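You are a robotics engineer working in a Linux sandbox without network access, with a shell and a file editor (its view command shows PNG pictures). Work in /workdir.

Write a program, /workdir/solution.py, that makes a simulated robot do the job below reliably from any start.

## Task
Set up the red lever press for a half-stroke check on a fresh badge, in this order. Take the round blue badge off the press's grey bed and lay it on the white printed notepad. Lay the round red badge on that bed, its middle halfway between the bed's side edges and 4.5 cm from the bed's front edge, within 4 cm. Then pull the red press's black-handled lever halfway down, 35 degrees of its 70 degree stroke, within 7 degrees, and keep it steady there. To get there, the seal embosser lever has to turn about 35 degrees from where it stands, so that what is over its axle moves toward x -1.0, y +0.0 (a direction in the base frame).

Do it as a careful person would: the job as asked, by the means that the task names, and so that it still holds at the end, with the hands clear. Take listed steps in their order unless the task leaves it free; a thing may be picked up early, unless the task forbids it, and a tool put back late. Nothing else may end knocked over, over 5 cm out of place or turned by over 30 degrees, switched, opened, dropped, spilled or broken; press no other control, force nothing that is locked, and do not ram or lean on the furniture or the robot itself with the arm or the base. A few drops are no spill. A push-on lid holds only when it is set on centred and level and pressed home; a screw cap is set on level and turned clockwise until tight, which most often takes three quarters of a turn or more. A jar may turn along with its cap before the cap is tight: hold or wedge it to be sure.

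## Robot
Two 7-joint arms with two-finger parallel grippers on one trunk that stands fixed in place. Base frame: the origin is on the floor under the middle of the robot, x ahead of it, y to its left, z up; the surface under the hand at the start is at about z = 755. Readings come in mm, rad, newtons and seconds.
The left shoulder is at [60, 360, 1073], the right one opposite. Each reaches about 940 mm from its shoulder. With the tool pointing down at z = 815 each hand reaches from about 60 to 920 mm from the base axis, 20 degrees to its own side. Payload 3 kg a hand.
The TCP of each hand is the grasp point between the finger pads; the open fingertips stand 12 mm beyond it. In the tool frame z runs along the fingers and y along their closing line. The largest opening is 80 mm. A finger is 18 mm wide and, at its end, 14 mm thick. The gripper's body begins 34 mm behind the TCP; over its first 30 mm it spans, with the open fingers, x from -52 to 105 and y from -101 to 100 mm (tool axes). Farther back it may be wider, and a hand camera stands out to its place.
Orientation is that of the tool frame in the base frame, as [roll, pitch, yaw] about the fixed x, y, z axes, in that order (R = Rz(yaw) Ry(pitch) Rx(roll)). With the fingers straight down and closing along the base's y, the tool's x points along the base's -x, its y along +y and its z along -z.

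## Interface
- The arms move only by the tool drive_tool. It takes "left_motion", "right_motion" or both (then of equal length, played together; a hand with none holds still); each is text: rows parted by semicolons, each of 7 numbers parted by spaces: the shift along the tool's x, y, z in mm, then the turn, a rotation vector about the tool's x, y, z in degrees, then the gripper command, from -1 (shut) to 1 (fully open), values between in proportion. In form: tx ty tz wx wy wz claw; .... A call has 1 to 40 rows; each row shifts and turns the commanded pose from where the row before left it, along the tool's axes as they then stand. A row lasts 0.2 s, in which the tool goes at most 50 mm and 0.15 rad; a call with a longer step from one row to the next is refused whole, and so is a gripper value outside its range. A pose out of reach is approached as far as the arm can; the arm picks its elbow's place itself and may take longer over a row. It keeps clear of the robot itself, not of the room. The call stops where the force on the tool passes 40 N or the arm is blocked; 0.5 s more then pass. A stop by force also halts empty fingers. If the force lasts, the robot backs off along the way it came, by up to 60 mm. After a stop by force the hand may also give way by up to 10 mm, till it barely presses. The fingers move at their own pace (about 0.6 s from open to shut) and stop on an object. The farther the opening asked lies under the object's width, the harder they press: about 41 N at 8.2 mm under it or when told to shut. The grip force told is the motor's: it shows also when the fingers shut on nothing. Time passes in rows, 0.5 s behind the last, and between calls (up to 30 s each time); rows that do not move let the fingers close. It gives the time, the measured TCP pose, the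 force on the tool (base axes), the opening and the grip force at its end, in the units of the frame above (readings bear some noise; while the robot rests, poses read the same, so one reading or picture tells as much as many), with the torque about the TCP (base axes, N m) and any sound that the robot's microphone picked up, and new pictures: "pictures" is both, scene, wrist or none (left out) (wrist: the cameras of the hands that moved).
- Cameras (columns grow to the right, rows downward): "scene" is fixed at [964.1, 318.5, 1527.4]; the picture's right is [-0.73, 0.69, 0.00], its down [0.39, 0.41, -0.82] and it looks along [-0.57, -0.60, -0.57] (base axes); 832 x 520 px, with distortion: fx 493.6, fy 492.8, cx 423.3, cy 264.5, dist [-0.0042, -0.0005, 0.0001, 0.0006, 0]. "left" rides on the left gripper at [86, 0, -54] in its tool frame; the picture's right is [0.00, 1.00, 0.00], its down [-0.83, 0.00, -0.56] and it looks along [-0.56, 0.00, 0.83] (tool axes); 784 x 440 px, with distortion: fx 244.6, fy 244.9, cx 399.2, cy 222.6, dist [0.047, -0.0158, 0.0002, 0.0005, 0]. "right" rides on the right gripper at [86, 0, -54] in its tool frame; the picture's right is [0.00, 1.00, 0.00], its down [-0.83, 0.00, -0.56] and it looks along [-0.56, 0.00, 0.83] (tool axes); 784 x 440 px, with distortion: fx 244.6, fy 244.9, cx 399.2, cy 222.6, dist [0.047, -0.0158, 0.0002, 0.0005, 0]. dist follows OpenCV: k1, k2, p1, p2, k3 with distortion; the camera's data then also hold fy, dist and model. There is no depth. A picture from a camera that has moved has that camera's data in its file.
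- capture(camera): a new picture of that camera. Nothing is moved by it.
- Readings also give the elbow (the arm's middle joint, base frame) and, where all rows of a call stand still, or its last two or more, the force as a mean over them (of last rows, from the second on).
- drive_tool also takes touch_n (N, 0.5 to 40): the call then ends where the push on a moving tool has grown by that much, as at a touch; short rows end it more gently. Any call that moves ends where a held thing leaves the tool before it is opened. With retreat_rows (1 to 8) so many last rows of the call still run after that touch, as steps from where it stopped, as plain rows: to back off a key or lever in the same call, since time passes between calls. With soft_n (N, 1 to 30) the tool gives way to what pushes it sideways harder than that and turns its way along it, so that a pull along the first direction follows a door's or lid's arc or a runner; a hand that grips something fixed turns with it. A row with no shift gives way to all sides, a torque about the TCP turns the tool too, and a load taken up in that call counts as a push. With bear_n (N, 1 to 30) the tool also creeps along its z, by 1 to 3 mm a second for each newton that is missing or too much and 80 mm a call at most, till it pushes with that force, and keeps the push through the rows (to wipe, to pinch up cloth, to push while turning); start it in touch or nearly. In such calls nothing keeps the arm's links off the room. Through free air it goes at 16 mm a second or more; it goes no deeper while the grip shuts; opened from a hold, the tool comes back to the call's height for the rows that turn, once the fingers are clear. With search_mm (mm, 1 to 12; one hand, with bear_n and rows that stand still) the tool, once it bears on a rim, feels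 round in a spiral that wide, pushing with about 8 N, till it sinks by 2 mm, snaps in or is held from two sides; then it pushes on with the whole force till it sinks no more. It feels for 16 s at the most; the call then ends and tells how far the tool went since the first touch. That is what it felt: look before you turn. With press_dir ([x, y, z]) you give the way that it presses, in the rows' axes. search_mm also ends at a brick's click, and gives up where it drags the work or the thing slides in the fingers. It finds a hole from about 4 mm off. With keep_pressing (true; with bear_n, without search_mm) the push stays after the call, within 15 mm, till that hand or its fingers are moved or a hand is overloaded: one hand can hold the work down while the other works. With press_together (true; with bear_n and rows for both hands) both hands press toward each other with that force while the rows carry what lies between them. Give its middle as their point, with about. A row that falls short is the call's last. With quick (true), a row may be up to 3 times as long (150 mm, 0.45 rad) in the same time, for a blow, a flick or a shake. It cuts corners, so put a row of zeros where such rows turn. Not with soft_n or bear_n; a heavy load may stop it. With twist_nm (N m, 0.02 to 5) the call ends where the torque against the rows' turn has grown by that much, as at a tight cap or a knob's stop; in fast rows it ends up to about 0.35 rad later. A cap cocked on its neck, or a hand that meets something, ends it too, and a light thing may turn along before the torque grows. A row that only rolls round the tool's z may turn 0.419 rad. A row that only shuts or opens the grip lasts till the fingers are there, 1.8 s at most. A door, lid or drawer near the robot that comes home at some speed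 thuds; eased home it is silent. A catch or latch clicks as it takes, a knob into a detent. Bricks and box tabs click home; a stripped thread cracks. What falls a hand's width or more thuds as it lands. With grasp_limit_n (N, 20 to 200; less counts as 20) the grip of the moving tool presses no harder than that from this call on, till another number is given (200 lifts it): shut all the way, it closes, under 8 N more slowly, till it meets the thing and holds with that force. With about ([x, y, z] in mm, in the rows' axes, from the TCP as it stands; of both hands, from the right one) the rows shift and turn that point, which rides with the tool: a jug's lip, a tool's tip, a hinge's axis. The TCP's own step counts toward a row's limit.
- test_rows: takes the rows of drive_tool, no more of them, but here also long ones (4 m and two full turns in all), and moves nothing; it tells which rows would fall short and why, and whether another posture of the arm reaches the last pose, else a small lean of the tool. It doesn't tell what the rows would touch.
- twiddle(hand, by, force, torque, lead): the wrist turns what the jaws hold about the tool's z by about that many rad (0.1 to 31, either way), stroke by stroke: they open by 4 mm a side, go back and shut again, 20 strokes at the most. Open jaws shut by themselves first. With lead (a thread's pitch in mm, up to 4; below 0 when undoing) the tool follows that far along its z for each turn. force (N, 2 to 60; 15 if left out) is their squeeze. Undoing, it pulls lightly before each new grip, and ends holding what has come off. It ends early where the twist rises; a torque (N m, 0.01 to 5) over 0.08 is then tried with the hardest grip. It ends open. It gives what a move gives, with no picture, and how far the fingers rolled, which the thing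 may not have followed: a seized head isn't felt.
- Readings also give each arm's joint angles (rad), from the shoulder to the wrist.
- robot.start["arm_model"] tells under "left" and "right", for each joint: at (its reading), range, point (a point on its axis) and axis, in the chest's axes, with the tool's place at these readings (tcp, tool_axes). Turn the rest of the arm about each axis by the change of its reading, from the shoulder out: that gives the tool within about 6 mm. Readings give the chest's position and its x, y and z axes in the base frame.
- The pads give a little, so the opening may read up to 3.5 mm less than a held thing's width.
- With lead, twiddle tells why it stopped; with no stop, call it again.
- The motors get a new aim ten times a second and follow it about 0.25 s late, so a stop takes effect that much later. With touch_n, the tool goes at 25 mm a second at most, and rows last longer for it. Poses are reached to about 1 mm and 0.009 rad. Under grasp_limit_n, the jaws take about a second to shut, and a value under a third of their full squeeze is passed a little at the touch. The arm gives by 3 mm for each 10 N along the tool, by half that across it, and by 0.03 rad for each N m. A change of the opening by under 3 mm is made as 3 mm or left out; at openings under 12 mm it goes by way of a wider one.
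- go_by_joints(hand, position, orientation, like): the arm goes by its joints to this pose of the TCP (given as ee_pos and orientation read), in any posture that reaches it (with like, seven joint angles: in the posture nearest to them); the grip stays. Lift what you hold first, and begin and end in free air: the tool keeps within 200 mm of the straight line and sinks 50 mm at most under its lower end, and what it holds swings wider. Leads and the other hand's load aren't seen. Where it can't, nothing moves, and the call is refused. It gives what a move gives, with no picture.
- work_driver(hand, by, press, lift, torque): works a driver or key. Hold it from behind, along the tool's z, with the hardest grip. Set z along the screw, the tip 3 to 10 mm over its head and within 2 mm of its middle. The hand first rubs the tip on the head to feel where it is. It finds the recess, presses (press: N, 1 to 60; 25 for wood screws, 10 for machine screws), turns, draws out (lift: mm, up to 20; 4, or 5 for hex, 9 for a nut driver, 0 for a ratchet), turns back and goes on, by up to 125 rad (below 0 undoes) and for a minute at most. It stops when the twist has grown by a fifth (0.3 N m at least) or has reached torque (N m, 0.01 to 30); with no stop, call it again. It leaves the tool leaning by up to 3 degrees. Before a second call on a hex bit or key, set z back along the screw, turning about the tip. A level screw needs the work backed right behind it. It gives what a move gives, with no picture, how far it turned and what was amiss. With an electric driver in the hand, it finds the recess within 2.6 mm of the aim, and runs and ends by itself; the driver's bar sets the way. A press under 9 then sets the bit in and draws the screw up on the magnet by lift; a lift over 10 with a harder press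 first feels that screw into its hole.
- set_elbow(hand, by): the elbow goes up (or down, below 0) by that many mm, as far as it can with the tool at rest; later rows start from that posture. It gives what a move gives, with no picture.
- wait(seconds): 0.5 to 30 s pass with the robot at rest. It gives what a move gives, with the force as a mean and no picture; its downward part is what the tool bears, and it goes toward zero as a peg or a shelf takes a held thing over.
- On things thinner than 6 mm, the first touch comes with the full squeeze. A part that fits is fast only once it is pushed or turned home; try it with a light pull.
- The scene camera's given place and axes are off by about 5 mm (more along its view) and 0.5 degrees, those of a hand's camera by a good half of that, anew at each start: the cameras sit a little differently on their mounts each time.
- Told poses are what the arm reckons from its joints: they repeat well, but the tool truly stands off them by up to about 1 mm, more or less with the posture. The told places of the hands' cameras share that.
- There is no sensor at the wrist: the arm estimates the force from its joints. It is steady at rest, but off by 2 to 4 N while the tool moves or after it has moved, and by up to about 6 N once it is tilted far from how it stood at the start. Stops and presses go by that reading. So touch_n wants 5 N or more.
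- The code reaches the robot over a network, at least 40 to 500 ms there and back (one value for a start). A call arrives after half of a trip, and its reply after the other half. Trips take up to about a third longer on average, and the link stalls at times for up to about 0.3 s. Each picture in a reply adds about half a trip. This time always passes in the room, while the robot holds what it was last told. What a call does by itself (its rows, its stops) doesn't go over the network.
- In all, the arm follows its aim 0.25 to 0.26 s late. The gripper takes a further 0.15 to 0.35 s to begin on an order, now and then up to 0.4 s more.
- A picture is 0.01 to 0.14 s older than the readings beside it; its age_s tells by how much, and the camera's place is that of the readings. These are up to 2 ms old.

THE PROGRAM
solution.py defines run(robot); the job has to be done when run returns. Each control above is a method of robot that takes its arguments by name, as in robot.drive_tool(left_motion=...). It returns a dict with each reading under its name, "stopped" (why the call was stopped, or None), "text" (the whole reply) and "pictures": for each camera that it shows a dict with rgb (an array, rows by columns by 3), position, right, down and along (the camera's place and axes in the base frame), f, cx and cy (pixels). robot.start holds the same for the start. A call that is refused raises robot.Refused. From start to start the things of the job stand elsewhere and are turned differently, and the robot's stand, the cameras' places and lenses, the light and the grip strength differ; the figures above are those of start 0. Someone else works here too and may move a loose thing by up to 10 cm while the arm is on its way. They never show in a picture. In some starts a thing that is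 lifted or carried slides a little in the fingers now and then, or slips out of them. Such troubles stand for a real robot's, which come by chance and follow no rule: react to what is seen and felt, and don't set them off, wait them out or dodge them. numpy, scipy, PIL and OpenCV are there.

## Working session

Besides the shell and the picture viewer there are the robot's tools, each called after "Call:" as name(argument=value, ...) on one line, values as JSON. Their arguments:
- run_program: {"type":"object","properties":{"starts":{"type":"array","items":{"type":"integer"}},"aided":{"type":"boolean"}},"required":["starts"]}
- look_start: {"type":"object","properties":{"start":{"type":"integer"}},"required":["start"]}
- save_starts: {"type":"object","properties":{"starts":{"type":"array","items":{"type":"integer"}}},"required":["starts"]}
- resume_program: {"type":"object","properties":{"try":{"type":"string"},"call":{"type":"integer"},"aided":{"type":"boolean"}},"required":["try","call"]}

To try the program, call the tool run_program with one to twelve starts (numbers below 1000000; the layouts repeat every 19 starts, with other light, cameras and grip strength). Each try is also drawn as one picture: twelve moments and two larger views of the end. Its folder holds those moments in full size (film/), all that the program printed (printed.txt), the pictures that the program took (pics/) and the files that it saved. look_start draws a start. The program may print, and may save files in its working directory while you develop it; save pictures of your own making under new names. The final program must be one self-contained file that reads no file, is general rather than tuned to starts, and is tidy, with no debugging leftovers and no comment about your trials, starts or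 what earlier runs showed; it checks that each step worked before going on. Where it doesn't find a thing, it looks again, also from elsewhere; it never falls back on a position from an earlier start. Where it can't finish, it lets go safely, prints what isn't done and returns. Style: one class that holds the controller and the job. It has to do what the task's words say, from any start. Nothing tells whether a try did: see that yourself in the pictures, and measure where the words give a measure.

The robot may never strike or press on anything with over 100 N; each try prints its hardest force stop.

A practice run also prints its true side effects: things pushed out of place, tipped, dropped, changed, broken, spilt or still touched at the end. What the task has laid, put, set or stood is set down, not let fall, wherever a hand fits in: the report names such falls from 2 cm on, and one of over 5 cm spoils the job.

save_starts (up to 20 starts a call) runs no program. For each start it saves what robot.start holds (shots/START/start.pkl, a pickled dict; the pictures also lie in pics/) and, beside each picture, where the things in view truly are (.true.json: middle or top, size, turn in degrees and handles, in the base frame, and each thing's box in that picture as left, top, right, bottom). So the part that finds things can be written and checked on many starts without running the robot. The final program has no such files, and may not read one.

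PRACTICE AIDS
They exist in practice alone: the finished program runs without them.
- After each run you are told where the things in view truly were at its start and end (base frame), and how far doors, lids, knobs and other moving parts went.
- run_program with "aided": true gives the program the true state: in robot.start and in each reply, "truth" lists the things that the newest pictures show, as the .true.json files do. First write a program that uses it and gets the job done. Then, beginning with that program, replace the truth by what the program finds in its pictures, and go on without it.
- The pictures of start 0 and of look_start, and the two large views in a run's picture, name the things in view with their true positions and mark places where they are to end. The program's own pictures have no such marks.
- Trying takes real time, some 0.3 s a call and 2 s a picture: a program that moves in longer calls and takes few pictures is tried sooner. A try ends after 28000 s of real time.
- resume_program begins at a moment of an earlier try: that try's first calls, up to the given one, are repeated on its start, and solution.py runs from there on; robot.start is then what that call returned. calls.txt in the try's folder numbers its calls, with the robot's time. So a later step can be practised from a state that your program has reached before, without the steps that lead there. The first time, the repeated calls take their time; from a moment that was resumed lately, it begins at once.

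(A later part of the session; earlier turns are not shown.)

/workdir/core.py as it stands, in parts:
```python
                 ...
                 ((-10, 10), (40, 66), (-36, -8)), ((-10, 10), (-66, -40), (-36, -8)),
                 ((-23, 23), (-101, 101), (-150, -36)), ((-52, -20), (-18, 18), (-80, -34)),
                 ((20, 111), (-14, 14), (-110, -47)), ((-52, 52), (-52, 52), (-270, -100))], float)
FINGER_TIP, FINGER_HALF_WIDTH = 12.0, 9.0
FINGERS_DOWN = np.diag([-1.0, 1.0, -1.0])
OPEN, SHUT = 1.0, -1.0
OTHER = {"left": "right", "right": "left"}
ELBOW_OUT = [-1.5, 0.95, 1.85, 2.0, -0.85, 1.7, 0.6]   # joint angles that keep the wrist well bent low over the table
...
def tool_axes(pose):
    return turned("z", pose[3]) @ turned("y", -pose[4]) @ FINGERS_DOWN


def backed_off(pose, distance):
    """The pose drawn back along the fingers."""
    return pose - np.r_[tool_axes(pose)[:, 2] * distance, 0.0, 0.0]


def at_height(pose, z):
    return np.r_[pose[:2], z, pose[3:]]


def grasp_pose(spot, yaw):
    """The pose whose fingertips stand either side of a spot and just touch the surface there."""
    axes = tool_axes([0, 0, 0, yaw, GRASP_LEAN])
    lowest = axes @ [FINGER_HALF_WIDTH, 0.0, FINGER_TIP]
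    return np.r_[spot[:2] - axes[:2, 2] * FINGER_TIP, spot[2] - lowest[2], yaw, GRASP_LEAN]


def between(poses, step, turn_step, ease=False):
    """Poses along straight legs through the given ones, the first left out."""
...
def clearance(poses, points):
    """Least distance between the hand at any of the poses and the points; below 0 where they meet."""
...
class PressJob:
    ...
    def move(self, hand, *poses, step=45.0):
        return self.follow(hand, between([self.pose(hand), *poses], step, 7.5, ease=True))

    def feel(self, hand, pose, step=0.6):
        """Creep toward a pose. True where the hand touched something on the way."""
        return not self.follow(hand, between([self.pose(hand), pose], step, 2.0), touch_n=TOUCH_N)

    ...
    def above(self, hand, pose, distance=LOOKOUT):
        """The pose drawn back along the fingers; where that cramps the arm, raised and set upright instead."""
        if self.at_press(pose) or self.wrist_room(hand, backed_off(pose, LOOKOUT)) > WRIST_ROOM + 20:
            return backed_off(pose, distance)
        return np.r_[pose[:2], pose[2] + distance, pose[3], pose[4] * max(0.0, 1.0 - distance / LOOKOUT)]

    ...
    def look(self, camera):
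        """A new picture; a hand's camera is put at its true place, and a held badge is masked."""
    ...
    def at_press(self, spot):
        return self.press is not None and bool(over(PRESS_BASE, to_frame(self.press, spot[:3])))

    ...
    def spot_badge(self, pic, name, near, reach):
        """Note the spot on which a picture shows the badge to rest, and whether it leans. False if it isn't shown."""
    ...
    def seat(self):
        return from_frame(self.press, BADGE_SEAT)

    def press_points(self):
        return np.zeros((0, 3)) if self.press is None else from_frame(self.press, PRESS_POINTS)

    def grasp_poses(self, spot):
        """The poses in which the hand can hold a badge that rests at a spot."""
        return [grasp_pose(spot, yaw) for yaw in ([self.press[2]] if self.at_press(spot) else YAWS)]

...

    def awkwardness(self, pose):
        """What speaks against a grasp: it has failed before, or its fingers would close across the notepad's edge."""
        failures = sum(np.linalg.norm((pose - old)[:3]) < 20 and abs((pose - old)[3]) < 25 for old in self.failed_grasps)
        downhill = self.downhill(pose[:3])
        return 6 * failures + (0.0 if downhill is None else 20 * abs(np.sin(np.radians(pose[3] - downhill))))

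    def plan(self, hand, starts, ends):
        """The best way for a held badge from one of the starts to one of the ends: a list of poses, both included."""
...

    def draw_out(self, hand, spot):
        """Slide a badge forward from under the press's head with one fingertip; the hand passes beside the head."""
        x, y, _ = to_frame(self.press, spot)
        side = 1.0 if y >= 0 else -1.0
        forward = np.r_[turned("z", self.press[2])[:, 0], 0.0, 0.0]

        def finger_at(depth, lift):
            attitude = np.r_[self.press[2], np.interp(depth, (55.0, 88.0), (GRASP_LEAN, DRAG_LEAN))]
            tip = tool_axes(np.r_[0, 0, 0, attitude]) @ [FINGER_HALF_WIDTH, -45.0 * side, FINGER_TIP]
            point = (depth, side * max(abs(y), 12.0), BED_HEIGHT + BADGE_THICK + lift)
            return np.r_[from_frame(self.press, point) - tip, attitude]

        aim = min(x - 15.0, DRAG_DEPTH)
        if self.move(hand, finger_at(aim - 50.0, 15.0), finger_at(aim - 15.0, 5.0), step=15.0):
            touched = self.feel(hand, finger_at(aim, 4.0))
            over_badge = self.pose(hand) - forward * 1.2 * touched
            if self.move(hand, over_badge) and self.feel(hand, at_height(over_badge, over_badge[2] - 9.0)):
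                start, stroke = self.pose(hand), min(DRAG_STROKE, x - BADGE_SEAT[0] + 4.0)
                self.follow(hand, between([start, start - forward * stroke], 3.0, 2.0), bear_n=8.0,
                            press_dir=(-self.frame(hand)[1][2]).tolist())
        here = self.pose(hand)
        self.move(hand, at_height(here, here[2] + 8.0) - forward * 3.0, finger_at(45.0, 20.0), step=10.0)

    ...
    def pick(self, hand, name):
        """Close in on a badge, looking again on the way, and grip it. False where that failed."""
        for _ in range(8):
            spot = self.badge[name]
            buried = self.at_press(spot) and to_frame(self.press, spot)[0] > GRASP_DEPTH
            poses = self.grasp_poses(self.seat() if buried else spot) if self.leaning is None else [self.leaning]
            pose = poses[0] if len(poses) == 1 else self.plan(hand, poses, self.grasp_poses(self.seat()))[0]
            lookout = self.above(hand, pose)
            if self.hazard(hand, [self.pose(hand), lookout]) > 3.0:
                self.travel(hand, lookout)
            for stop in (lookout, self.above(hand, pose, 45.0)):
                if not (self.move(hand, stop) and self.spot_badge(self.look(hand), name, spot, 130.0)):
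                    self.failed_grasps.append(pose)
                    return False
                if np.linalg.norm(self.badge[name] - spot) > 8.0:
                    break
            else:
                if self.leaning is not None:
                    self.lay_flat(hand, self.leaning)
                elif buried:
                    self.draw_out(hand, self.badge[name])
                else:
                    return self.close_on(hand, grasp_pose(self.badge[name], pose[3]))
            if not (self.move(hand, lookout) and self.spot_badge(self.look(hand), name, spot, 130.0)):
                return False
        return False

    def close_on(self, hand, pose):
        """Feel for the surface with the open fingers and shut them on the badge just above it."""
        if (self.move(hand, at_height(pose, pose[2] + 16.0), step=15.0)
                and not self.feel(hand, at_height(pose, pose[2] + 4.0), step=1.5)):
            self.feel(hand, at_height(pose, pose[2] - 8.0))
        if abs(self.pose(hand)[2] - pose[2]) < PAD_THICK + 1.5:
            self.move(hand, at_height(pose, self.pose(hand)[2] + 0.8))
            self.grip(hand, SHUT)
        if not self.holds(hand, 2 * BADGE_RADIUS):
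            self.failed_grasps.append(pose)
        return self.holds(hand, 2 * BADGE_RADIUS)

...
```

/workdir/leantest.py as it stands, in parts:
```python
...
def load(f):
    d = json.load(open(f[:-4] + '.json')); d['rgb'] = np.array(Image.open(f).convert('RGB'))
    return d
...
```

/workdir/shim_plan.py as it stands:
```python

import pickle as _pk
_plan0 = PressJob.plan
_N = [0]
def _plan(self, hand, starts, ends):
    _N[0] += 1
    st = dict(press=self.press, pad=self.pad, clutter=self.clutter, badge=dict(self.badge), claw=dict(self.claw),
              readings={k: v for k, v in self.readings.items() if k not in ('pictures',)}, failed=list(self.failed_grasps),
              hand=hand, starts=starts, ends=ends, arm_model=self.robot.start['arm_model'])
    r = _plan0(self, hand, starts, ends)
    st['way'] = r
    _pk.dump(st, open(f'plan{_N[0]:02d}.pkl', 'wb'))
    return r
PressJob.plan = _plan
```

```bash
cd /workdir && cat > room.py <<'E'
import sys,pickle,numpy as np,itertools
import core as C
st=pickle.load(open(sys.argv[1],'rb'))
class R: 
    start=dict(st['readings'],arm_model=st['arm_model']); Refused=Exception
j=C.PressJob(R); j.press,j.pad,j.clutter,j.badge,j.claw=st['press'],st['pad'],st['clutter'],st['badge'],st['claw']
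hand=st['hand']; spot=j.badge['red']; print(spot)
P=j.press_points()
for yaw in np.arange(-135,136,7.5):
    s=f'{yaw:7.1f}'
    for off in (-5,0,5):
        pose=C.grasp_pose(spot,yaw); pose[:3]+=C.tool_axes(pose)[:,1]*off
        sw=C.between([C.backed_off(pose,130),pose],10.,15.)
        s+=' | %5.1f %5.1f'%(C.clearance(sw,P),C.clearance(sw,j.clutter))
    pose=C.grasp_pose(spot,yaw); sw=C.between([C.at_height(pose,pose[2]+130),pose],10.,15.)
    s+=' || vert %5.1f %5.1f'%(C.clearance(sw,P),C.clearance(sw,j.clutter))
    print(s)
import cv2
im=np.full((700,700,3),255,np.uint8)
def px(p): return (int(350-(p[1]-spot[1])*1.2),int(350-(p[0]-spot[0])*1.2))
for p in P: cv2.circle(im,px(p),1,(0,0,200),-1)
for p in j.clutter[np.argsort(j.clutter[:,2])]:
    c=cv2.applyColorMap(np.uint8([[np.clip((p[2]-755)/200*255,0,255)]]),cv2.COLORMAP_JET)[0,0].tolist(); cv2.circle(im,px(p),3,c,-1)
cv2.circle(im,px(spot),35,(0,0,0),2); cv2.imwrite('v/room.png',im)
E
python3 room.py runs/043_start579648/plan02.pkl
```

```text
[645.6610509  -12.37239521 755.        ]
 -135.0 |  46.7 -11.9 |  43.5 -12.6 |  40.5 -13.4 || vert  43.5 -12.6
 -127.5 |  44.8 -13.5 |  42.2 -13.3 |  39.5 -13.6 || vert  42.2 -13.3
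 -120.0 |  43.6 -13.6 |  41.5 -13.4 |  39.9 -13.2 || vert  41.5 -13.4
 -112.5 |  43.1  -1.7 |  42.1  -6.7 |  41.6 -11.7 || vert  42.1  -6.7
 -105.0 |  43.8  13.1 |  43.8   8.1 |  43.8   3.1 || vert  43.8   8.1
  -97.5 |  44.9   3.0 |  44.9   3.0 |  44.9   3.0 || vert  44.9   3.0
  -90.0 |  44.8   2.3 |  44.8  -2.7 |  44.8  -7.7 || vert  44.8  -2.7
  -82.5 |  42.6   8.6 |  43.0   3.6 |  43.6  -1.4 || vert  43.0   3.6
  -75.0 |  40.8   3.7 |  41.9   3.7 |  43.1   3.1 || vert  41.9   3.7
  -67.5 |  32.2  -2.7 |  33.9  -4.9 |  35.5  -6.4 || vert  33.9  -4.9
  -60.0 |  22.7  -5.8 |  24.4 -10.8 |  26.4 -10.9 || vert  24.4 -10.8
  -52.5 |  16.7  -4.7 |  17.9  -8.6 |  19.5 -12.8 || vert  17.9  -8.6
  -45.0 |  13.2  -2.2 |  14.5  -5.7 |  15.8 -10.7 || vert  14.5  -5.7
  -37.5 |   9.4  -0.6 |  11.0  -4.5 |  12.6  -9.5 || vert  11.0  -4.5
  -30.0 |   5.0   1.5 |   7.1  -2.8 |   9.1  -3.3 || vert   7.1  -2.8
  -22.5 |   3.9   8.6 |   3.9   5.5 |   4.4   2.3 || vert   3.9   3.2
  -15.0 |  -0.1  17.2 |   4.2  14.8 |   4.6  13.7 || vert   4.2  14.8
   -7.5 |  -0.0  28.2 |   3.7  27.6 |   3.7  26.8 || vert   3.7  27.6
    0.0 |  -1.8  40.5 |   3.2  40.5 |   4.6  40.5 || vert   3.2  40.5
    7.5 |  -7.9  50.7 |  -3.9  50.7 |   0.7  50.7 || vert  -2.9  50.7
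   15.0 | -10.5  56.2 |  -8.6  53.4 |  -3.6  50.9 || vert  -5.5  53.4
   22.5 |   0.4  55.1 |   0.4  53.1 |   0.4  49.9 || vert   0.4  53.1
   30.0 |   0.4  54.6 |   3.5  52.1 |   8.3  49.9 || vert   3.5  52.1
   37.5 |  -5.9  53.9 |  -4.4  52.4 |  -3.3  51.3 || vert  -4.4  52.4
   45.0 | -11.8  54.3 | -12.2  53.9 |  -7.5  53.9 || vert  -6.0  53.9
   52.5 | -13.5  55.6 | -13.7  55.6 | -14.0  55.6 || vert  -8.8  55.6
   60.0 | -14.0  53.7 | -12.8  54.2 | -13.7  55.1 || vert -12.8  54.2
   67.5 | -13.7  50.7 | -13.9  53.2 | -13.7  54.6 || vert -13.9  53.2
   75.0 | -13.1  47.8 | -14.0  52.7 | -13.6  53.9 || vert -13.9  52.7
   82.5 |  -6.7  48.1 | -11.7  52.0 | -13.7  54.3 || vert  -9.7  52.0
   90.0 |  -2.9  46.3 |  -6.4  52.7 |  -6.4  55.9 || vert  -6.4  44.7
   97.5 |   1.4  41.3 |   1.1  45.5 |  -0.1  45.5 || vert   1.1  31.7
  105.0 |   7.2  33.5 |   5.6  33.5 |   1.0  33.5 || vert   5.6  19.4
  112.5 |   4.8  20.8 |   4.3  20.8 |   1.5  21.1 || vert   6.5  11.5
  120.0 |  -1.1   7.5 |  -1.1   7.7 |  -4.9  10.1 || vert  -0.9   7.7
  127.5 |  -4.3  -1.9 |  -6.0  -1.0 |  -8.9   1.3 || vert  -4.3  -1.0
  135.0 |  -2.6  -5.1 |  -4.6  -3.2 |  -9.6  -0.7 || vert  -4.6  -3.2
```

View /workdir/v/room.png

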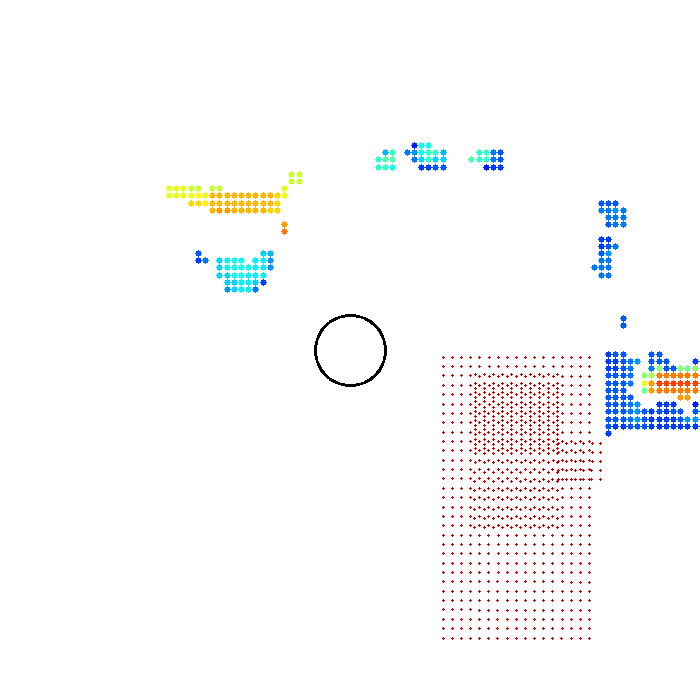

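```bash
cd /workdir && python3 - <<'E'
s=open('core.py').read()
def rep(a,b):
    global s
    assert s.count(a)==1,(s.count(a),a)
    s=s.replace(a,b)
rep("((-23, 23), (-101, 101), (-150, -36))","((-23, 23), (-104, 104), (-150, -36))")
rep("""FINGER_TIP, FINGER_HALF_WIDTH = 12.0, 9.0
""","""FINGER_TIP, FINGER_HALF_WIDTH = 12.0, 9.0
FINGER_PLAY = 5.0   # so far off a badge's middle the open fingers still pass it safely
TIGHT = 12.0        # with less room than this around it, the hand goes by feel
""")
rep("""    def awkwardness(self, pose):
""","""    def room(self, poses):
        \"\"\"The least distance to the press and to other things on a way through the poses, up to TIGHT.\"\"\"
        return min(TIGHT, clearance(between(poses, 10.0, 10.0), np.vstack([self.press_points(), self.clutter])))

    def sidestep(self, hand, pose):
        \"\"\"A grasp pose, shifted within the open fingers' play where that gives the hand more room on the table.\"\"\"
        shifts = (0.0,) if self.at_press(pose) else (0.0, -FINGER_PLAY, FINGER_PLAY)
        options = [pose + np.r_[tool_axes(pose)[:, 1] * shift, 0.0, 0.0] for shift in shifts]
        return max(options, key=lambda option: round(self.room([self.above(hand, option), option])))

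    def awkwardness(self, pose):
""")
rep("""            pose = poses[0] if len(poses) == 1 else self.plan(hand, poses, self.grasp_poses(self.seat()))[0]
""","""            pose = poses[0]
            if len(poses) > 1:
                pose = self.sidestep(hand, self.plan(hand, poses, self.grasp_poses(self.seat()))[0])
""")
rep("""                if not (self.move(hand, stop) and self.spot_badge(self.look(hand), name, spot, 130.0)):
                    self.failed_grasps""","""                if not (self.approach(hand, stop) and self.spot_badge(self.look(hand), name, spot, 130.0)):
                    self.failed_grasps""")
rep("""                    return self.close_on(hand, grasp_pose(self.badge[name], pose[3]))
""","""                    return self.close_on(hand, self.sidestep(hand, grasp_pose(self.badge[name], pose[3])))
""")
rep("""        if (self.move(hand, at_height(pose, pose[2] + 16.0), step=15.0)
""","""        if (self.approach(hand, at_height(pose, pose[2] + 16.0), step=15.0)
""")
rep("""    def draw_out(self, hand, spot):
""","""    def approach(self, hand, pose, step=45.0):
        \"\"\"Move toward a badge; the tight part of the way by feel. False where the hand met something or fell short.\"\"\"
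        if self.at_press(pose) or self.room([self.pose(hand), pose]) >= TIGHT:
            return self.move(hand, pose, step=step)
        return not self.feel(hand, pose, step=5.0)

    def draw_out(self, hand, spot):
""")
rep("Move toward a badge; the tight part of the way by feel.","Move toward a badge, by feel where the way is tight.")
open('core.py','w').write(s)
E
cp core.py core_v6.py; python3 -c "import core"; diff core_v5.py core.py; python3 costs.py runs/043_start579648/plan02.pkl | head -8; awk 'length>130' core.py
```

```text
40c40
<                  ((-23, 23), (-101, 101), (-150, -36)), ((-52, -20), (-18, 18), (-80, -34)),
---
>                  ((-23, 23), (-104, 104), (-150, -36)), ((-52, -20), (-18, 18), (-80, -34)),
42a43,44
> FINGER_PLAY = 5.0   # so far off a badge's middle the open fingers still pass it safely
> TIGHT = 12.0        # with less room than this around it, the hand goes by feel
687a690,699
>     def room(self, poses):
>         """The least distance to the press and to other things on a way through the poses, up to TIGHT."""
>         return min(TIGHT, clearance(between(poses, 10.0, 10.0), np.vstack([self.press_points(), self.clutter])))
> 
>     def sidestep(self, hand, pose):
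>         """A grasp pose, shifted within the open fingers' play where that gives the hand more room on the table."""
>         shifts = (0.0,) if self.at_press(pose) else (0.0, -FINGER_PLAY, FINGER_PLAY)
>         options = [pose + np.r_[tool_axes(pose)[:, 1] * shift, 0.0, 0.0] for shift in shifts]
>         return max(options, key=lambda option: round(self.room([self.above(hand, option), option])))
> 
711a724,729
>     def approach(self, hand, pose, step=45.0):
>         """Move toward a badge, by feel where the way is tight. False where the hand met something or fell short."""
>         if self.at_press(pose) or self.room([self.pose(hand), pose]) >= TIGHT:
>             return self.move(hand, pose, step=step)
>         return not self.feel(hand, pose, step=5.0)
> 
749c767,769
<             pose = poses[0] if len(poses) == 1 else self.plan(hand, poses, self.grasp_poses(self.seat()))[0]
---
>             pose = poses[0]
>             if len(poses) > 1:
>                 pose = self.sidestep(hand, self.plan(hand, poses, self.grasp_poses(self.seat()))[0])
754c774
<                 if not (self.move(hand, stop) and self.spot_badge(self.look(hand), name, spot, 130.0)):
---
>                 if not (self.approach(hand, stop) and self.spot_badge(self.look(hand), name, spot, 130.0)):
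765c785
<                     return self.close_on(hand, grasp_pose(self.badge[name], pose[3]))
---
>                     return self.close_on(hand, self.sidestep(hand, grasp_pose(self.badge[name], pose[3])))
772c792
<         if (self.move(hand, at_height(pose, pose[2] + 16.0), step=15.0)
---
>         if (self.approach(hand, at_height(pose, pose[2] + 16.0), step=15.0)
press [ 4.07562052e+02 -1.50915515e+02 -5.02417790e-02] clutter 2522
cost 31.5 yaw -105->-0 n5 press 19.1 clutter 8.1 room 513 eff 11.7
cost 40.7 yaw 30->-0 n7 press 3.5 clutter 37.4 room 443 eff 11.6
cost 41.7 yaw -75->-0 n6 press 20.3 clutter 3.7 room 432 eff 13.1
cost 44.9 yaw 0->-0 n6 press 0.2 clutter 40.5 room 451 eff 9.3
cost 50.2 yaw -15->-0 n6 press 1.8 clutter 14.1 room 440 eff 10.0
cost 58.3 yaw -90->-0 n5 press 18.7 clutter -5.7 room 513 eff 10.9
cost 64.8 yaw 15->-0 n6 press -9.4 clutter 53.4 room 464 eff 10.0
```

```bash
cd /workdir && cat core.py shim.py shim_plan.py > solution.py && python3 -c "
print([19*k+15 for k in (301,302,303,304,305)],[19*306+13,19*307+13,19*308+18,19*309+0,19*310+10,19*311+5,19*312+6])"
```

```text
[5734, 5753, 5772, 5791, 5810] [5827, 5846, 5870, 5871, 5900, 5914, 5934]
```

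Call:
run_program(starts=[5734,5753,5772,5791,5810,5827,5846,5870,5871,5900,5914,5934])

```text
start 5734: the program ran to its end; ended at 371 s after 196 calls; force stops 0; side effects: none; picture: runs/044_start5734/film.png
truly, at the start (base frame, mm): blue badge blank middle [446.0, -150.0, 799.0], turned -90.0 degrees; pad of statements middle [462.0, -417.0, 758.0], turned 168.0 degrees; red badge blank middle [645.0, -11.0, 759.0], turned -11.0 degrees; seal embosser bed top [491.0, -150.0, 795.0], turned -90.0 degrees; seal embosser lever middle [550.0, -204.0, 1010.0], turned to 0.0 degrees (shut 0.0, open 70.0); badge press lever middle [670.0, -354.0, 1013.0], turned to 0.0 degrees (shut 0.0, open 70.0); seal embosser ram middle [530.0, -150.0, 837.0], slid to -1.0 (shut -1.0, open 31.0)
truly, at the end (base frame, mm): blue badge blank middle [463.0, -418.0, 765.0], turned -105.0 degrees; pad of statements middle [462.0, -417.0, 758.0], turned 168.0 degrees; red badge blank middle [540.0, 47.0, 762.0], turned -12.0 degrees; seal embosser bed top [491.0, -150.0, 795.0], turned -90.0 degrees; seal embosser lever middle [550.0, -204.0, 1010.0], turned to 0.0 degrees (shut 0.0, open 70.0); seal embosser ram middle [530.0, -150.0, 837.0], slid to -1.0 (shut -1.0, open 31.0); pickup roller middle [350.0, -690.0, 827.0], turned -60.0 degrees; black fuser gear middle [350.0, -615.0, 817.0], turned -90.0 degrees; bronze tea tin lid middle [815.0, 88.0, 899.0], turned -100.0 degrees; black binder clip middle [450.0, -615.0, 820.0], turned -30.0 degrees; badge press lever middle [670.0, -354.0, 1013.0], turned to 0.0 degrees (shut 0.0, open 70.0)
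truly, parts that move: seal embosser lever turns from 0 (shut) to 70 (open) degrees: 0 at the start, 0 to 0 on the way, 0 at the end; badge press lever turns from 0 (shut) to 70 (open) degrees: 0 at the start, 0 to 0 on the way, 0 at the end; seal embosser ram slides from -1 (shut) to 31 (open) mm: -1 at the start, -1 to -1 on the way, -1 at the end; badge press ram slides from -1 (shut) to 31 (open) mm: -1 at the start, -1 to -1 on the way, -1 at the end; cream cabinet top drawer key turns from 0 (shut) to 90 (open) degrees: -0 at the start, -0 to -0 on the way, -0 at the end; cream cabinet top drawer slides from 0 (shut) to 285 (open) mm: 0 at the start, 0 to 0 on the way, 0 at the end
Stopped: the red badge could not be laid in its place. Not done: lay the red badge on the bed; set the lever to half stroke.

start 5753: the program ran to its end; ended at 171 s after 87 calls; force stops 0; side effects: none; picture: runs/044_start5753/film.png
truly, at the start (base frame, mm): blue badge blank middle [446.0, -150.0, 799.0], turned -90.0 degrees; pad of statements middle [462.0, -417.0, 758.0], turned 168.0 degrees; red badge blank middle [645.0, -11.0, 759.0], turned -11.0 degrees; seal embosser bed top [491.0, -150.0, 795.0], turned -90.0 degrees; seal embosser lever middle [550.0, -204.0, 1010.0], turned to 0.0 degrees (shut 0.0, open 70.0); badge press lever middle [670.0, -354.0, 1013.0], turned to 0.0 degrees (shut 0.0, open 70.0)
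truly, at the end (base frame, mm): blue badge blank middle [459.0, -418.0, 765.0], turned -105.0 degrees; pad of statements middle [462.0, -417.0, 758.0], turned 168.0 degrees; red badge blank middle [449.0, -152.0, 799.0], turned -42.0 degrees; seal embosser bed top [491.0, -150.0, 795.0], turned -90.0 degrees; seal embosser lever middle [478.0, -204.0, 987.0], turned to 35.0 degrees (shut 0.0, open 70.0); badge press lever middle [670.0, -354.0, 1013.0], turned to 0.0 degrees (shut 0.0, open 70.0)
truly, parts that move: seal embosser lever turns from 0 (shut) to 70 (open) degrees: 0 at the start, 0 to 35 on the way, 35 at the end; badge press lever turns from 0 (shut) to 70 (open) degrees: 0 at the start, 0 to 0 on the way, 0 at the end; seal embosser ram slides from -1 (shut) to 31 (open) mm: -1 at the start, -1 to 14 on the way, 14 at the end; badge press ram slides from -1 (shut) to 31 (open) mm: -1 at the start, -1 to -1 on the way, -1 at the end; cream cabinet top drawer key turns from 0 (shut) to 90 (open) degrees: -0 at the start, -0 to -0 on the way, -0 at the end; cream cabinet top drawer slides from 0 (shut) to 285 (open) mm: 0 at the start, 0 to 0 on the way, 0 at the end
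Done: blue badge on the notepad, red badge on the bed, lever at half stroke.

start 5772: the program ran to its end; ended at 168 s after 86 calls; force stops 0; side effects: none; picture: runs/044_start5772/film.png
truly, at the start (base frame, mm): blue badge blank middle [446.0, -150.0, 799.0], turned -90.0 degrees; pad of statements middle [462.0, -417.0, 758.0], turned 168.0 degrees; red badge blank middle [645.0, -11.0, 759.0], turned -11.0 degrees; seal embosser bed top [491.0, -150.0, 795.0], turned -90.0 degrees; seal embosser lever middle [550.0, -204.0, 1010.0], turned to 0.0 degrees (shut 0.0, open 70.0); badge press lever middle [670.0, -354.0, 1013.0], turned to 0.0 degrees (shut 0.0, open 70.0)
truly, at the end (base frame, mm): blue badge blank middle [460.0, -418.0, 765.0], turned -90.0 degrees; pad of statements middle [462.0, -417.0, 758.0], turned 168.0 degrees; red badge blank middle [448.0, -149.0, 799.0], turned 79.0 degrees; seal embosser bed top [491.0, -150.0, 795.0], turned -90.0 degrees; seal embosser lever middle [478.0, -204.0, 987.0], turned to 35.0 degrees (shut 0.0, open 70.0); badge press lever middle [670.0, -354.0, 1013.0], turned to 0.0 degrees (shut 0.0, open 70.0)
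truly, parts that move: seal embosser lever turns from 0 (shut) to 70 (open) degrees: 0 at the start, 0 to 35 on the way, 35 at the end; badge press lever turns from 0 (shut) to 70 (open) degrees: 0 at the start, 0 to 0 on the way, 0 at the end; seal embosser ram slides from -1 (shut) to 31 (open) mm: -1 at the start, -1 to 14 on the way, 14 at the end; badge press ram slides from -1 (shut) to 31 (open) mm: -1 at the start, -1 to -1 on the way, -1 at the end; cream cabinet top drawer key turns from 0 (shut) to 90 (open) degrees: -0 at the start, -0 to -0 on the way, -0 at the end; cream cabinet top drawer slides from 0 (shut) to 285 (open) mm: 0 at the start, 0 to 0 on the way, 0 at the end
Done: blue badge on the notepad, red badge on the bed, lever at half stroke.

start 5791: the program ran to its end; ended at 158 s after 87 calls; force stops 0; side effects: none; picture: runs/044_start5791/film.png
truly, at the start (base frame, mm): blue badge blank middle [446.0, -150.0, 799.0], turned -90.0 degrees; pad of statements middle [462.0, -417.0, 758.0], turned 168.0 degrees; red badge blank middle [645.0, -11.0, 759.0], turned -11.0 degrees; seal embosser bed top [491.0, -150.0, 795.0], turned -90.0 degrees; seal embosser lever middle [550.0, -204.0, 1010.0], turned to 0.0 degrees (shut 0.0, open 70.0); badge press lever middle [670.0, -354.0, 1013.0], turned to 0.0 degrees (shut 0.0, open 70.0)
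truly, at the end (base frame, mm): blue badge blank middle [461.0, -418.0, 765.0], turned -105.0 degrees; pad of statements middle [462.0, -417.0, 758.0], turned 168.0 degrees; red badge blank middle [447.0, -151.0, 799.0], turned 64.0 degrees; seal embosser bed top [491.0, -150.0, 795.0], turned -90.0 degrees; seal embosser lever middle [477.0, -204.0, 986.0], turned to 35.8 degrees (shut 0.0, open 70.0); badge press lever middle [670.0, -354.0, 1013.0], turned to 0.0 degrees (shut 0.0, open 70.0)
truly, parts that move: seal embosser lever turns from 0 (shut) to 70 (open) degrees: 0 at the start, 0 to 35.8 on the way, 35.8 at the end; badge press lever turns from 0 (shut) to 70 (open) degrees: 0 at the start, 0 to 0 on the way, 0 at the end; seal embosser ram slides from -1 (shut) to 31 (open) mm: -1 at the start, -1 to 14.3 on the way, 14.3 at the end; badge press ram slides from -1 (shut) to 31 (open) mm: -1 at the start, -1 to -1 on the way, -1 at the end; cream cabinet top drawer key turns from 0 (shut) to 90 (open) degrees: -0 at the start, -0 to -0 on the way, -0 at the end; cream cabinet top drawer slides from 0 (shut) to 285 (open) mm: 0 at the start, 0 to 0 on the way, 0 at the end
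Done: blue badge on the notepad, red badge on the bed, lever at half stroke.

start 5810: the program ran to its end; ended at 168 s after 86 calls; force stops 0; side effects: none; picture: runs/044_start5810/film.png
truly, at the start (base frame, mm): blue badge blank middle [446.0, -150.0, 799.0], turned -90.0 degrees; pad of statements middle [462.0, -417.0, 758.0], turned 168.0 degrees; red badge blank middle [645.0, -11.0, 759.0], turned -11.0 degrees; seal embosser bed top [491.0, -150.0, 795.0], turned -90.0 degrees; seal embosser lever middle [550.0, -204.0, 1010.0], turned to 0.0 degrees (shut 0.0, open 70.0); badge press lever middle [670.0, -354.0, 1013.0], turned to 0.0 degrees (shut 0.0, open 70.0)
truly, at the end (base frame, mm): blue badge blank middle [461.0, -417.0, 765.0], turned -106.0 degrees; pad of statements middle [462.0, -417.0, 758.0], turned 168.0 degrees; red badge blank middle [448.0, -150.0, 799.0], turned 79.0 degrees; seal embosser bed top [491.0, -150.0, 795.0], turned -90.0 degrees; seal embosser lever middle [476.0, -204.0, 986.0], turned to 36.1 degrees (shut 0.0, open 70.0); badge press lever middle [670.0, -354.0, 1013.0], turned to 0.0 degrees (shut 0.0, open 70.0)
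truly, parts that move: seal embosser lever turns from 0 (shut) to 70 (open) degrees: 0 at the start, 0 to 36.1 on the way, 36.1 at the end; badge press lever turns from 0 (shut) to 70 (open) degrees: 0 at the start, 0 to 0 on the way, 0 at the end; seal embosser ram slides from -1 (shut) to 31 (open) mm: -1 at the start, -1 to 14.5 on the way, 14.5 at the end; badge press ram slides from -1 (shut) to 31 (open) mm: -1 at the start, -1 to -1 on the way, -1 at the end; cream cabinet top drawer key turns from 0 (shut) to 90 (open) degrees: -0 at the start, -0 to -0 on the way, -0 at the end; cream cabinet top drawer slides from 0 (shut) to 285 (open) mm: 0 at the start, 0 to 0 on the way, 0 at the end
Done: blue badge on the notepad, red badge on the bed, lever at half stroke.

start 5827: the program ran to its end; ended at 171 s after 86 calls; force stops 0; side effects: none; picture: runs/044_start5827/film.png
truly, at the start (base frame, mm): blue badge blank middle [546.0, -150.0, 799.0], turned -90.0 degrees; pad of statements middle [463.0, -371.0, 758.0], turned 35.0 degrees; red badge blank middle [658.0, -24.0, 759.0], turned 112.0 degrees; seal embosser bed top [591.0, -150.0, 795.0], turned -90.0 degrees; seal embosser lever middle [650.0, -204.0, 1010.0], turned to 0.0 degrees (shut 0.0, open 70.0)
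truly, at the end (base frame, mm): blue badge blank middle [461.0, -372.0, 765.0], turned 45.0 degrees; pad of statements middle [463.0, -371.0, 758.0], turned 35.0 degrees; red badge blank middle [547.0, -149.0, 799.0], turned -173.0 degrees; seal embosser bed top [591.0, -150.0, 795.0], turned -90.0 degrees; seal embosser lever middle [576.0, -204.0, 986.0], turned to 36.1 degrees (shut 0.0, open 70.0); badge press lever middle [770.0, -354.0, 1013.0], turned to 0.0 degrees (shut 0.0, open 70.0)
truly, parts that move: seal embosser lever turns from 0 (shut) to 70 (open) degrees: 0 at the start, 0 to 36.1 on the way, 36.1 at the end; badge press lever turns from 0 (shut) to 70 (open) degrees: 0 at the start, 0 to 0 on the way, 0 at the end; seal embosser ram slides from -1 (shut) to 31 (open) mm: -1 at the start, -1 to 14.5 on the way, 14.5 at the end; badge press ram slides from -1 (shut) to 31 (open) mm: -1 at the start, -1 to -1 on the way, -1 at the end; cream cabinet top drawer key turns from 0 (shut) to 90 (open) degrees: -0 at the start, -0 to -0 on the way, -0 at the end; cream cabinet top drawer slides from 0 (shut) to 285 (open) mm: 0 at the start, 0 to 0 on the way, 0 at the end
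Done: blue badge on the notepad, red badge on the bed, lever at half stroke.

start 5846: the program ran to its end; ended at 182 s after 107 calls; force stops 0; side effects: none; picture: runs/044_start5846/film.png
truly, at the start (base frame, mm): blue badge blank middle [546.0, -150.0, 799.0], turned -90.0 degrees; pad of statements middle [463.0, -371.0, 758.0], turned 35.0 degrees; red badge blank middle [658.0, -24.0, 759.0], turned 112.0 degrees; seal embosser bed top [591.0, -150.0, 795.0], turned -90.0 degrees; seal embosser lever middle [650.0, -204.0, 1010.0], turned to 0.0 degrees (shut 0.0, open 70.0)
truly, at the end (base frame, mm): blue badge blank middle [471.0, -369.0, 765.0], turned -89.0 degrees; pad of statements middle [463.0, -371.0, 758.0], turned 35.0 degrees; red badge blank middle [548.0, -151.0, 799.0], turned -174.0 degrees; seal embosser bed top [591.0, -150.0, 795.0], turned -90.0 degrees; seal embosser lever middle [576.0, -204.0, 986.0], turned to 36.3 degrees (shut 0.0, open 70.0); badge press lever middle [770.0, -354.0, 1013.0], turned to 0.0 degrees (shut 0.0, open 70.0)
truly, parts that move: seal embosser lever turns from 0 (shut) to 70 (open) degrees: 0 at the start, 0 to 36.3 on the way, 36.3 at the end; badge press lever turns from 0 (shut) to 70 (open) degrees: 0 at the start, 0 to 0 on the way, 0 at the end; seal embosser ram slides from -1 (shut) to 31 (open) mm: -1 at the start, -1 to 14.6 on the way, 14.6 at the end; badge press ram slides from -1 (shut) to 31 (open) mm: -1 at the start, -1 to -1 on the way, -1 at the end; cream cabinet top drawer key turns from 0 (shut) to 90 (open) degrees: -0 at the start, -0 to -0 on the way, -0 at the end; cream cabinet top drawer slides from 0 (shut) to 285 (open) mm: 0 at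 the start, 0 to 0 on the way, 0 at the end
Done: blue badge on the notepad, red badge on the bed, lever at half stroke.

start 5870: the program ran to its end; ended at 213 s after 107 calls; force stops 0; side effects: none; picture: runs/044_start5870/film.png
truly, at the start (base frame, mm): blue badge blank middle [546.0, -150.0, 799.0], turned -90.0 degrees; pad of statements middle [485.0, -451.0, 758.0], turned 8.0 degrees; red badge blank middle [629.0, -14.0, 759.0], turned -86.0 degrees; seal embosser bed top [591.0, -150.0, 795.0], turned -90.0 degrees; seal embosser lever middle [650.0, -204.0, 1010.0], turned to 0.0 degrees (shut 0.0, open 70.0); badge press lever middle [770.0, -354.0, 1013.0], turned to 0.0 degrees (shut 0.0, open 70.0)
truly, at the end (base frame, mm): blue badge blank middle [483.0, -453.0, 765.0], turned -167.0 degrees; pad of statements middle [485.0, -451.0, 758.0], turned 8.0 degrees; red badge blank middle [549.0, -151.0, 799.0], turned -26.0 degrees; seal embosser bed top [591.0, -150.0, 795.0], turned -90.0 degrees; seal embosser lever middle [576.0, -204.0, 986.0], turned to 36.3 degrees (shut 0.0, open 70.0); badge press lever middle [770.0, -354.0, 1013.0], turned to 0.0 degrees (shut 0.0, open 70.0)
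truly, parts that move: seal embosser lever turns from 0 (shut) to 70 (open) degrees: 0 at the start, 0 to 36.3 on the way, 36.3 at the end; badge press lever turns from 0 (shut) to 70 (open) degrees: 0 at the start, 0 to 0 on the way, 0 at the end; seal embosser ram slides from -1 (shut) to 31 (open) mm: -1 at the start, -1 to 14.5 on the way, 14.5 at the end; badge press ram slides from -1 (shut) to 31 (open) mm: -1 at the start, -1 to -1 on the way, -1 at the end; cream cabinet top drawer key turns from 0 (shut) to 90 (open) degrees: -0 at the start, -0 to -0 on the way, -0 at the end; cream cabinet top drawer slides from 0 (shut) to 285 (open) mm: 0 at the start, 0 to 0 on the way, 0 at the end
Done: blue badge on the notepad, red badge on the bed, lever at half stroke.

start 5871: the program ran to its end; ended at 186 s after 86 calls; force stops 0; side effects: none; picture: runs/044_start5871/film.png
truly, at the start (base frame, mm): blue badge blank middle [546.0, -200.0, 799.0], turned -90.0 degrees; pad of statements middle [529.0, -525.0, 758.0], turned -99.0 degrees; red badge blank middle [573.0, 0.0, 759.0], turned -116.0 degrees; seal embosser bed top [591.0, -200.0, 795.0], turned -90.0 degrees; seal embosser lever middle [650.0, -254.0, 1010.0], turned to 0.0 degrees (shut 0.0, open 70.0); badge press lever middle [770.0, -404.0, 1013.0], turned to 0.0 degrees (shut 0.0, open 70.0)
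truly, at the end (base frame, mm): blue badge blank middle [526.0, -522.0, 765.0], turned -165.0 degrees; pad of statements middle [529.0, -525.0, 758.0], turned -99.0 degrees; red badge blank middle [546.0, -199.0, 799.0], turned -116.0 degrees; seal embosser bed top [591.0, -200.0, 795.0], turned -90.0 degrees; seal embosser lever middle [577.0, -254.0, 986.0], turned to 35.7 degrees (shut 0.0, open 70.0); badge press lever middle [770.0, -404.0, 1013.0], turned to 0.0 degrees (shut 0.0, open 70.0)
truly, parts that move: seal embosser lever turns from 0 (shut) to 70 (open) degrees: 0 at the start, 0 to 35.9 on the way, 35.7 at the end; badge press lever turns from 0 (shut) to 70 (open) degrees: 0 at the start, 0 to 0 on the way, 0 at the end; seal embosser ram slides from -1 (shut) to 31 (open) mm: -1 at the start, -1 to 14.4 on the way, 14.3 at the end; badge press ram slides from -1 (shut) to 31 (open) mm: -1 at the start, -1 to -1 on the way, -1 at the end; cream cabinet top drawer key turns from 0 (shut) to 90 (open) degrees: -0 at the start, -0 to -0 on the way, -0 at the end; cream cabinet top drawer slides from 0 (shut) to 285 (open) mm: 0 at the start, 0 to 0 on the way, 0 at the end
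Done: blue badge on the notepad, red badge on the bed, lever at half stroke.

start 5900: the program ran to its end; ended at 228 s after 114 calls; force stops 0; side effects: none; picture: runs/044_start5900/film.png
truly, at the start (base frame, mm): blue badge blank middle [546.0, -150.0, 799.0], turned -90.0 degrees; pad of statements middle [523.0, -437.0, 758.0], turned -51.0 degrees; red badge blank middle [517.0, -6.0, 759.0], turned 125.0 degrees; seal embosser bed top [591.0, -150.0, 795.0], turned -90.0 degrees; seal embosser lever middle [650.0, -204.0, 1010.0], turned to 0.0 degrees (shut 0.0, open 70.0); badge press lever middle [770.0, -354.0, 1013.0], turned to 0.0 degrees (shut 0.0, open 70.0)
truly, at the end (base frame, mm): blue badge blank middle [519.0, -436.0, 765.0], turned -154.0 degrees; pad of statements middle [523.0, -437.0, 758.0], turned -51.0 degrees; red badge blank middle [548.0, -149.0, 799.0], turned 16.0 degrees; seal embosser bed top [591.0, -150.0, 795.0], turned -90.0 degrees; seal embosser lever middle [579.0, -204.0, 988.0], turned to 34.5 degrees (shut 0.0, open 70.0); badge press lever middle [770.0, -354.0, 1013.0], turned to 0.0 degrees (shut 0.0, open 70.0)
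truly, parts that move: seal embosser lever turns from 0 (shut) to 70 (open) degrees: 0 at the start, 0 to 34.5 on the way, 34.5 at the end; badge press lever turns from 0 (shut) to 70 (open) degrees: 0 at the start, 0 to 0 on the way, 0 at the end; seal embosser ram slides from -1 (shut) to 31 (open) mm: -1 at the start, -1 to 13.8 on the way, 13.8 at the end; badge press ram slides from -1 (shut) to 31 (open) mm: -1 at the start, -1 to -1 on the way, -1 at the end; cream cabinet top drawer key turns from 0 (shut) to 90 (open) degrees: -0 at the start, -0 to -0 on the way, -0 at the end; cream cabinet top drawer slides from 0 (shut) to 285 (open) mm: 0 at the start, 0 to 0 on the way, 0 at the end
Done: blue badge on the notepad, red badge on the bed, lever at half stroke.

start 5914: the program ran to its end; ended at 181 s after 107 calls; force stops 0; side effects: none; picture: runs/044_start5914/film.png
truly, at the start (base frame, mm): blue badge blank middle [496.0, -200.0, 799.0], turned -90.0 degrees; pad of statements middle [479.0, -462.0, 758.0], turned 176.0 degrees; red badge blank middle [481.0, -48.0, 759.0], turned -150.0 degrees; seal embosser bed top [541.0, -200.0, 795.0], turned -90.0 degrees; seal embosser lever middle [600.0, -254.0, 1010.0], turned to 0.0 degrees (shut 0.0, open 70.0)
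truly, at the end (base frame, mm): blue badge blank middle [475.0, -463.0, 765.0], turned -158.0 degrees; pad of statements middle [479.0, -462.0, 758.0], turned 176.0 degrees; red badge blank middle [498.0, -202.0, 799.0], turned -120.0 degrees; seal embosser bed top [541.0, -200.0, 795.0], turned -90.0 degrees; seal embosser lever middle [528.0, -254.0, 987.0], turned to 34.9 degrees (shut 0.0, open 70.0); badge press lever middle [720.0, -404.0, 1013.0], turned to 0.0 degrees (shut 0.0, open 70.0)
truly, parts that move: seal embosser lever turns from 0 (shut) to 70 (open) degrees: 0 at the start, 0 to 34.9 on the way, 34.9 at the end; badge press lever turns from 0 (shut) to 70 (open) degrees: 0 at the start, 0 to 0 on the way, 0 at the end; seal embosser ram slides from -1 (shut) to 31 (open) mm: -1 at the start, -1 to 14 on the way, 14 at the end; badge press ram slides from -1 (shut) to 31 (open) mm: -1 at the start, -1 to -1 on the way, -1 at the end; cream cabinet top drawer key turns from 0 (shut) to 90 (open) degrees: -0 at the start, -0 to -0 on the way, -0 at the end; cream cabinet top drawer slides from 0 (shut) to 285 (open) mm: 0 at the start, 0 to 0 on the way, 0 at the end
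Done: blue badge on the notepad, red badge on the bed, lever at half stroke.

start 5934: the program ran to its end; ended at 185 s after 116 calls; force stops 0; side effects: none; picture: runs/044_start5934/film.png
truly, at the start (base frame, mm): blue badge blank middle [546.0, -150.0, 799.0], turned -90.0 degrees; pad of statements middle [440.0, -344.0, 758.0], turned 67.0 degrees; red badge blank middle [408.0, -107.0, 759.0], turned -93.0 degrees; seal embosser bed top [591.0, -150.0, 795.0], turned -90.0 degrees; seal embosser lever middle [650.0, -204.0, 1010.0], turned to 0.0 degrees (shut 0.0, open 70.0)
truly, at the end (base frame, mm): blue badge blank middle [440.0, -343.0, 765.0], turned -120.0 degrees; pad of statements middle [440.0, -344.0, 758.0], turned 67.0 degrees; red badge blank middle [550.0, -151.0, 799.0], turned -108.0 degrees; seal embosser bed top [591.0, -150.0, 795.0], turned -90.0 degrees; seal embosser lever middle [578.0, -204.0, 987.0], turned to 35.1 degrees (shut 0.0, open 70.0); badge press lever middle [770.0, -354.0, 1013.0], turned to 0.0 degrees (shut 0.0, open 70.0)
truly, parts that move: seal embosser lever turns from 0 (shut) to 70 (open) degrees: 0 at the start, 0 to 35.1 on the way, 35.1 at the end; badge press lever turns from 0 (shut) to 70 (open) degrees: 0 at the start, 0 to 0 on the way, 0 at the end; seal embosser ram slides from -1 (shut) to 31 (open) mm: -1 at the start, -1 to 14 on the way, 14 at the end; badge press ram slides from -1 (shut) to 31 (open) mm: -1 at the start, -1 to -1 on the way, -1 at the end; cream cabinet top drawer key turns from 0 (shut) to 90 (open) degrees: -0 at the start, -0 to -0 on the way, -0 at the end; cream cabinet top drawer slides from 0 (shut) to 285 (open) mm: 0 at the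 start, 0 to 0 on the way, 0 at the end; cream cabinet middle drawer slides from 0 (shut) to 285 (open) mm: 0 at the start, 0 to 0 on the way, 0 at the end
Done: blue badge on the notepad, red badge on the bed, lever at half stroke.
```

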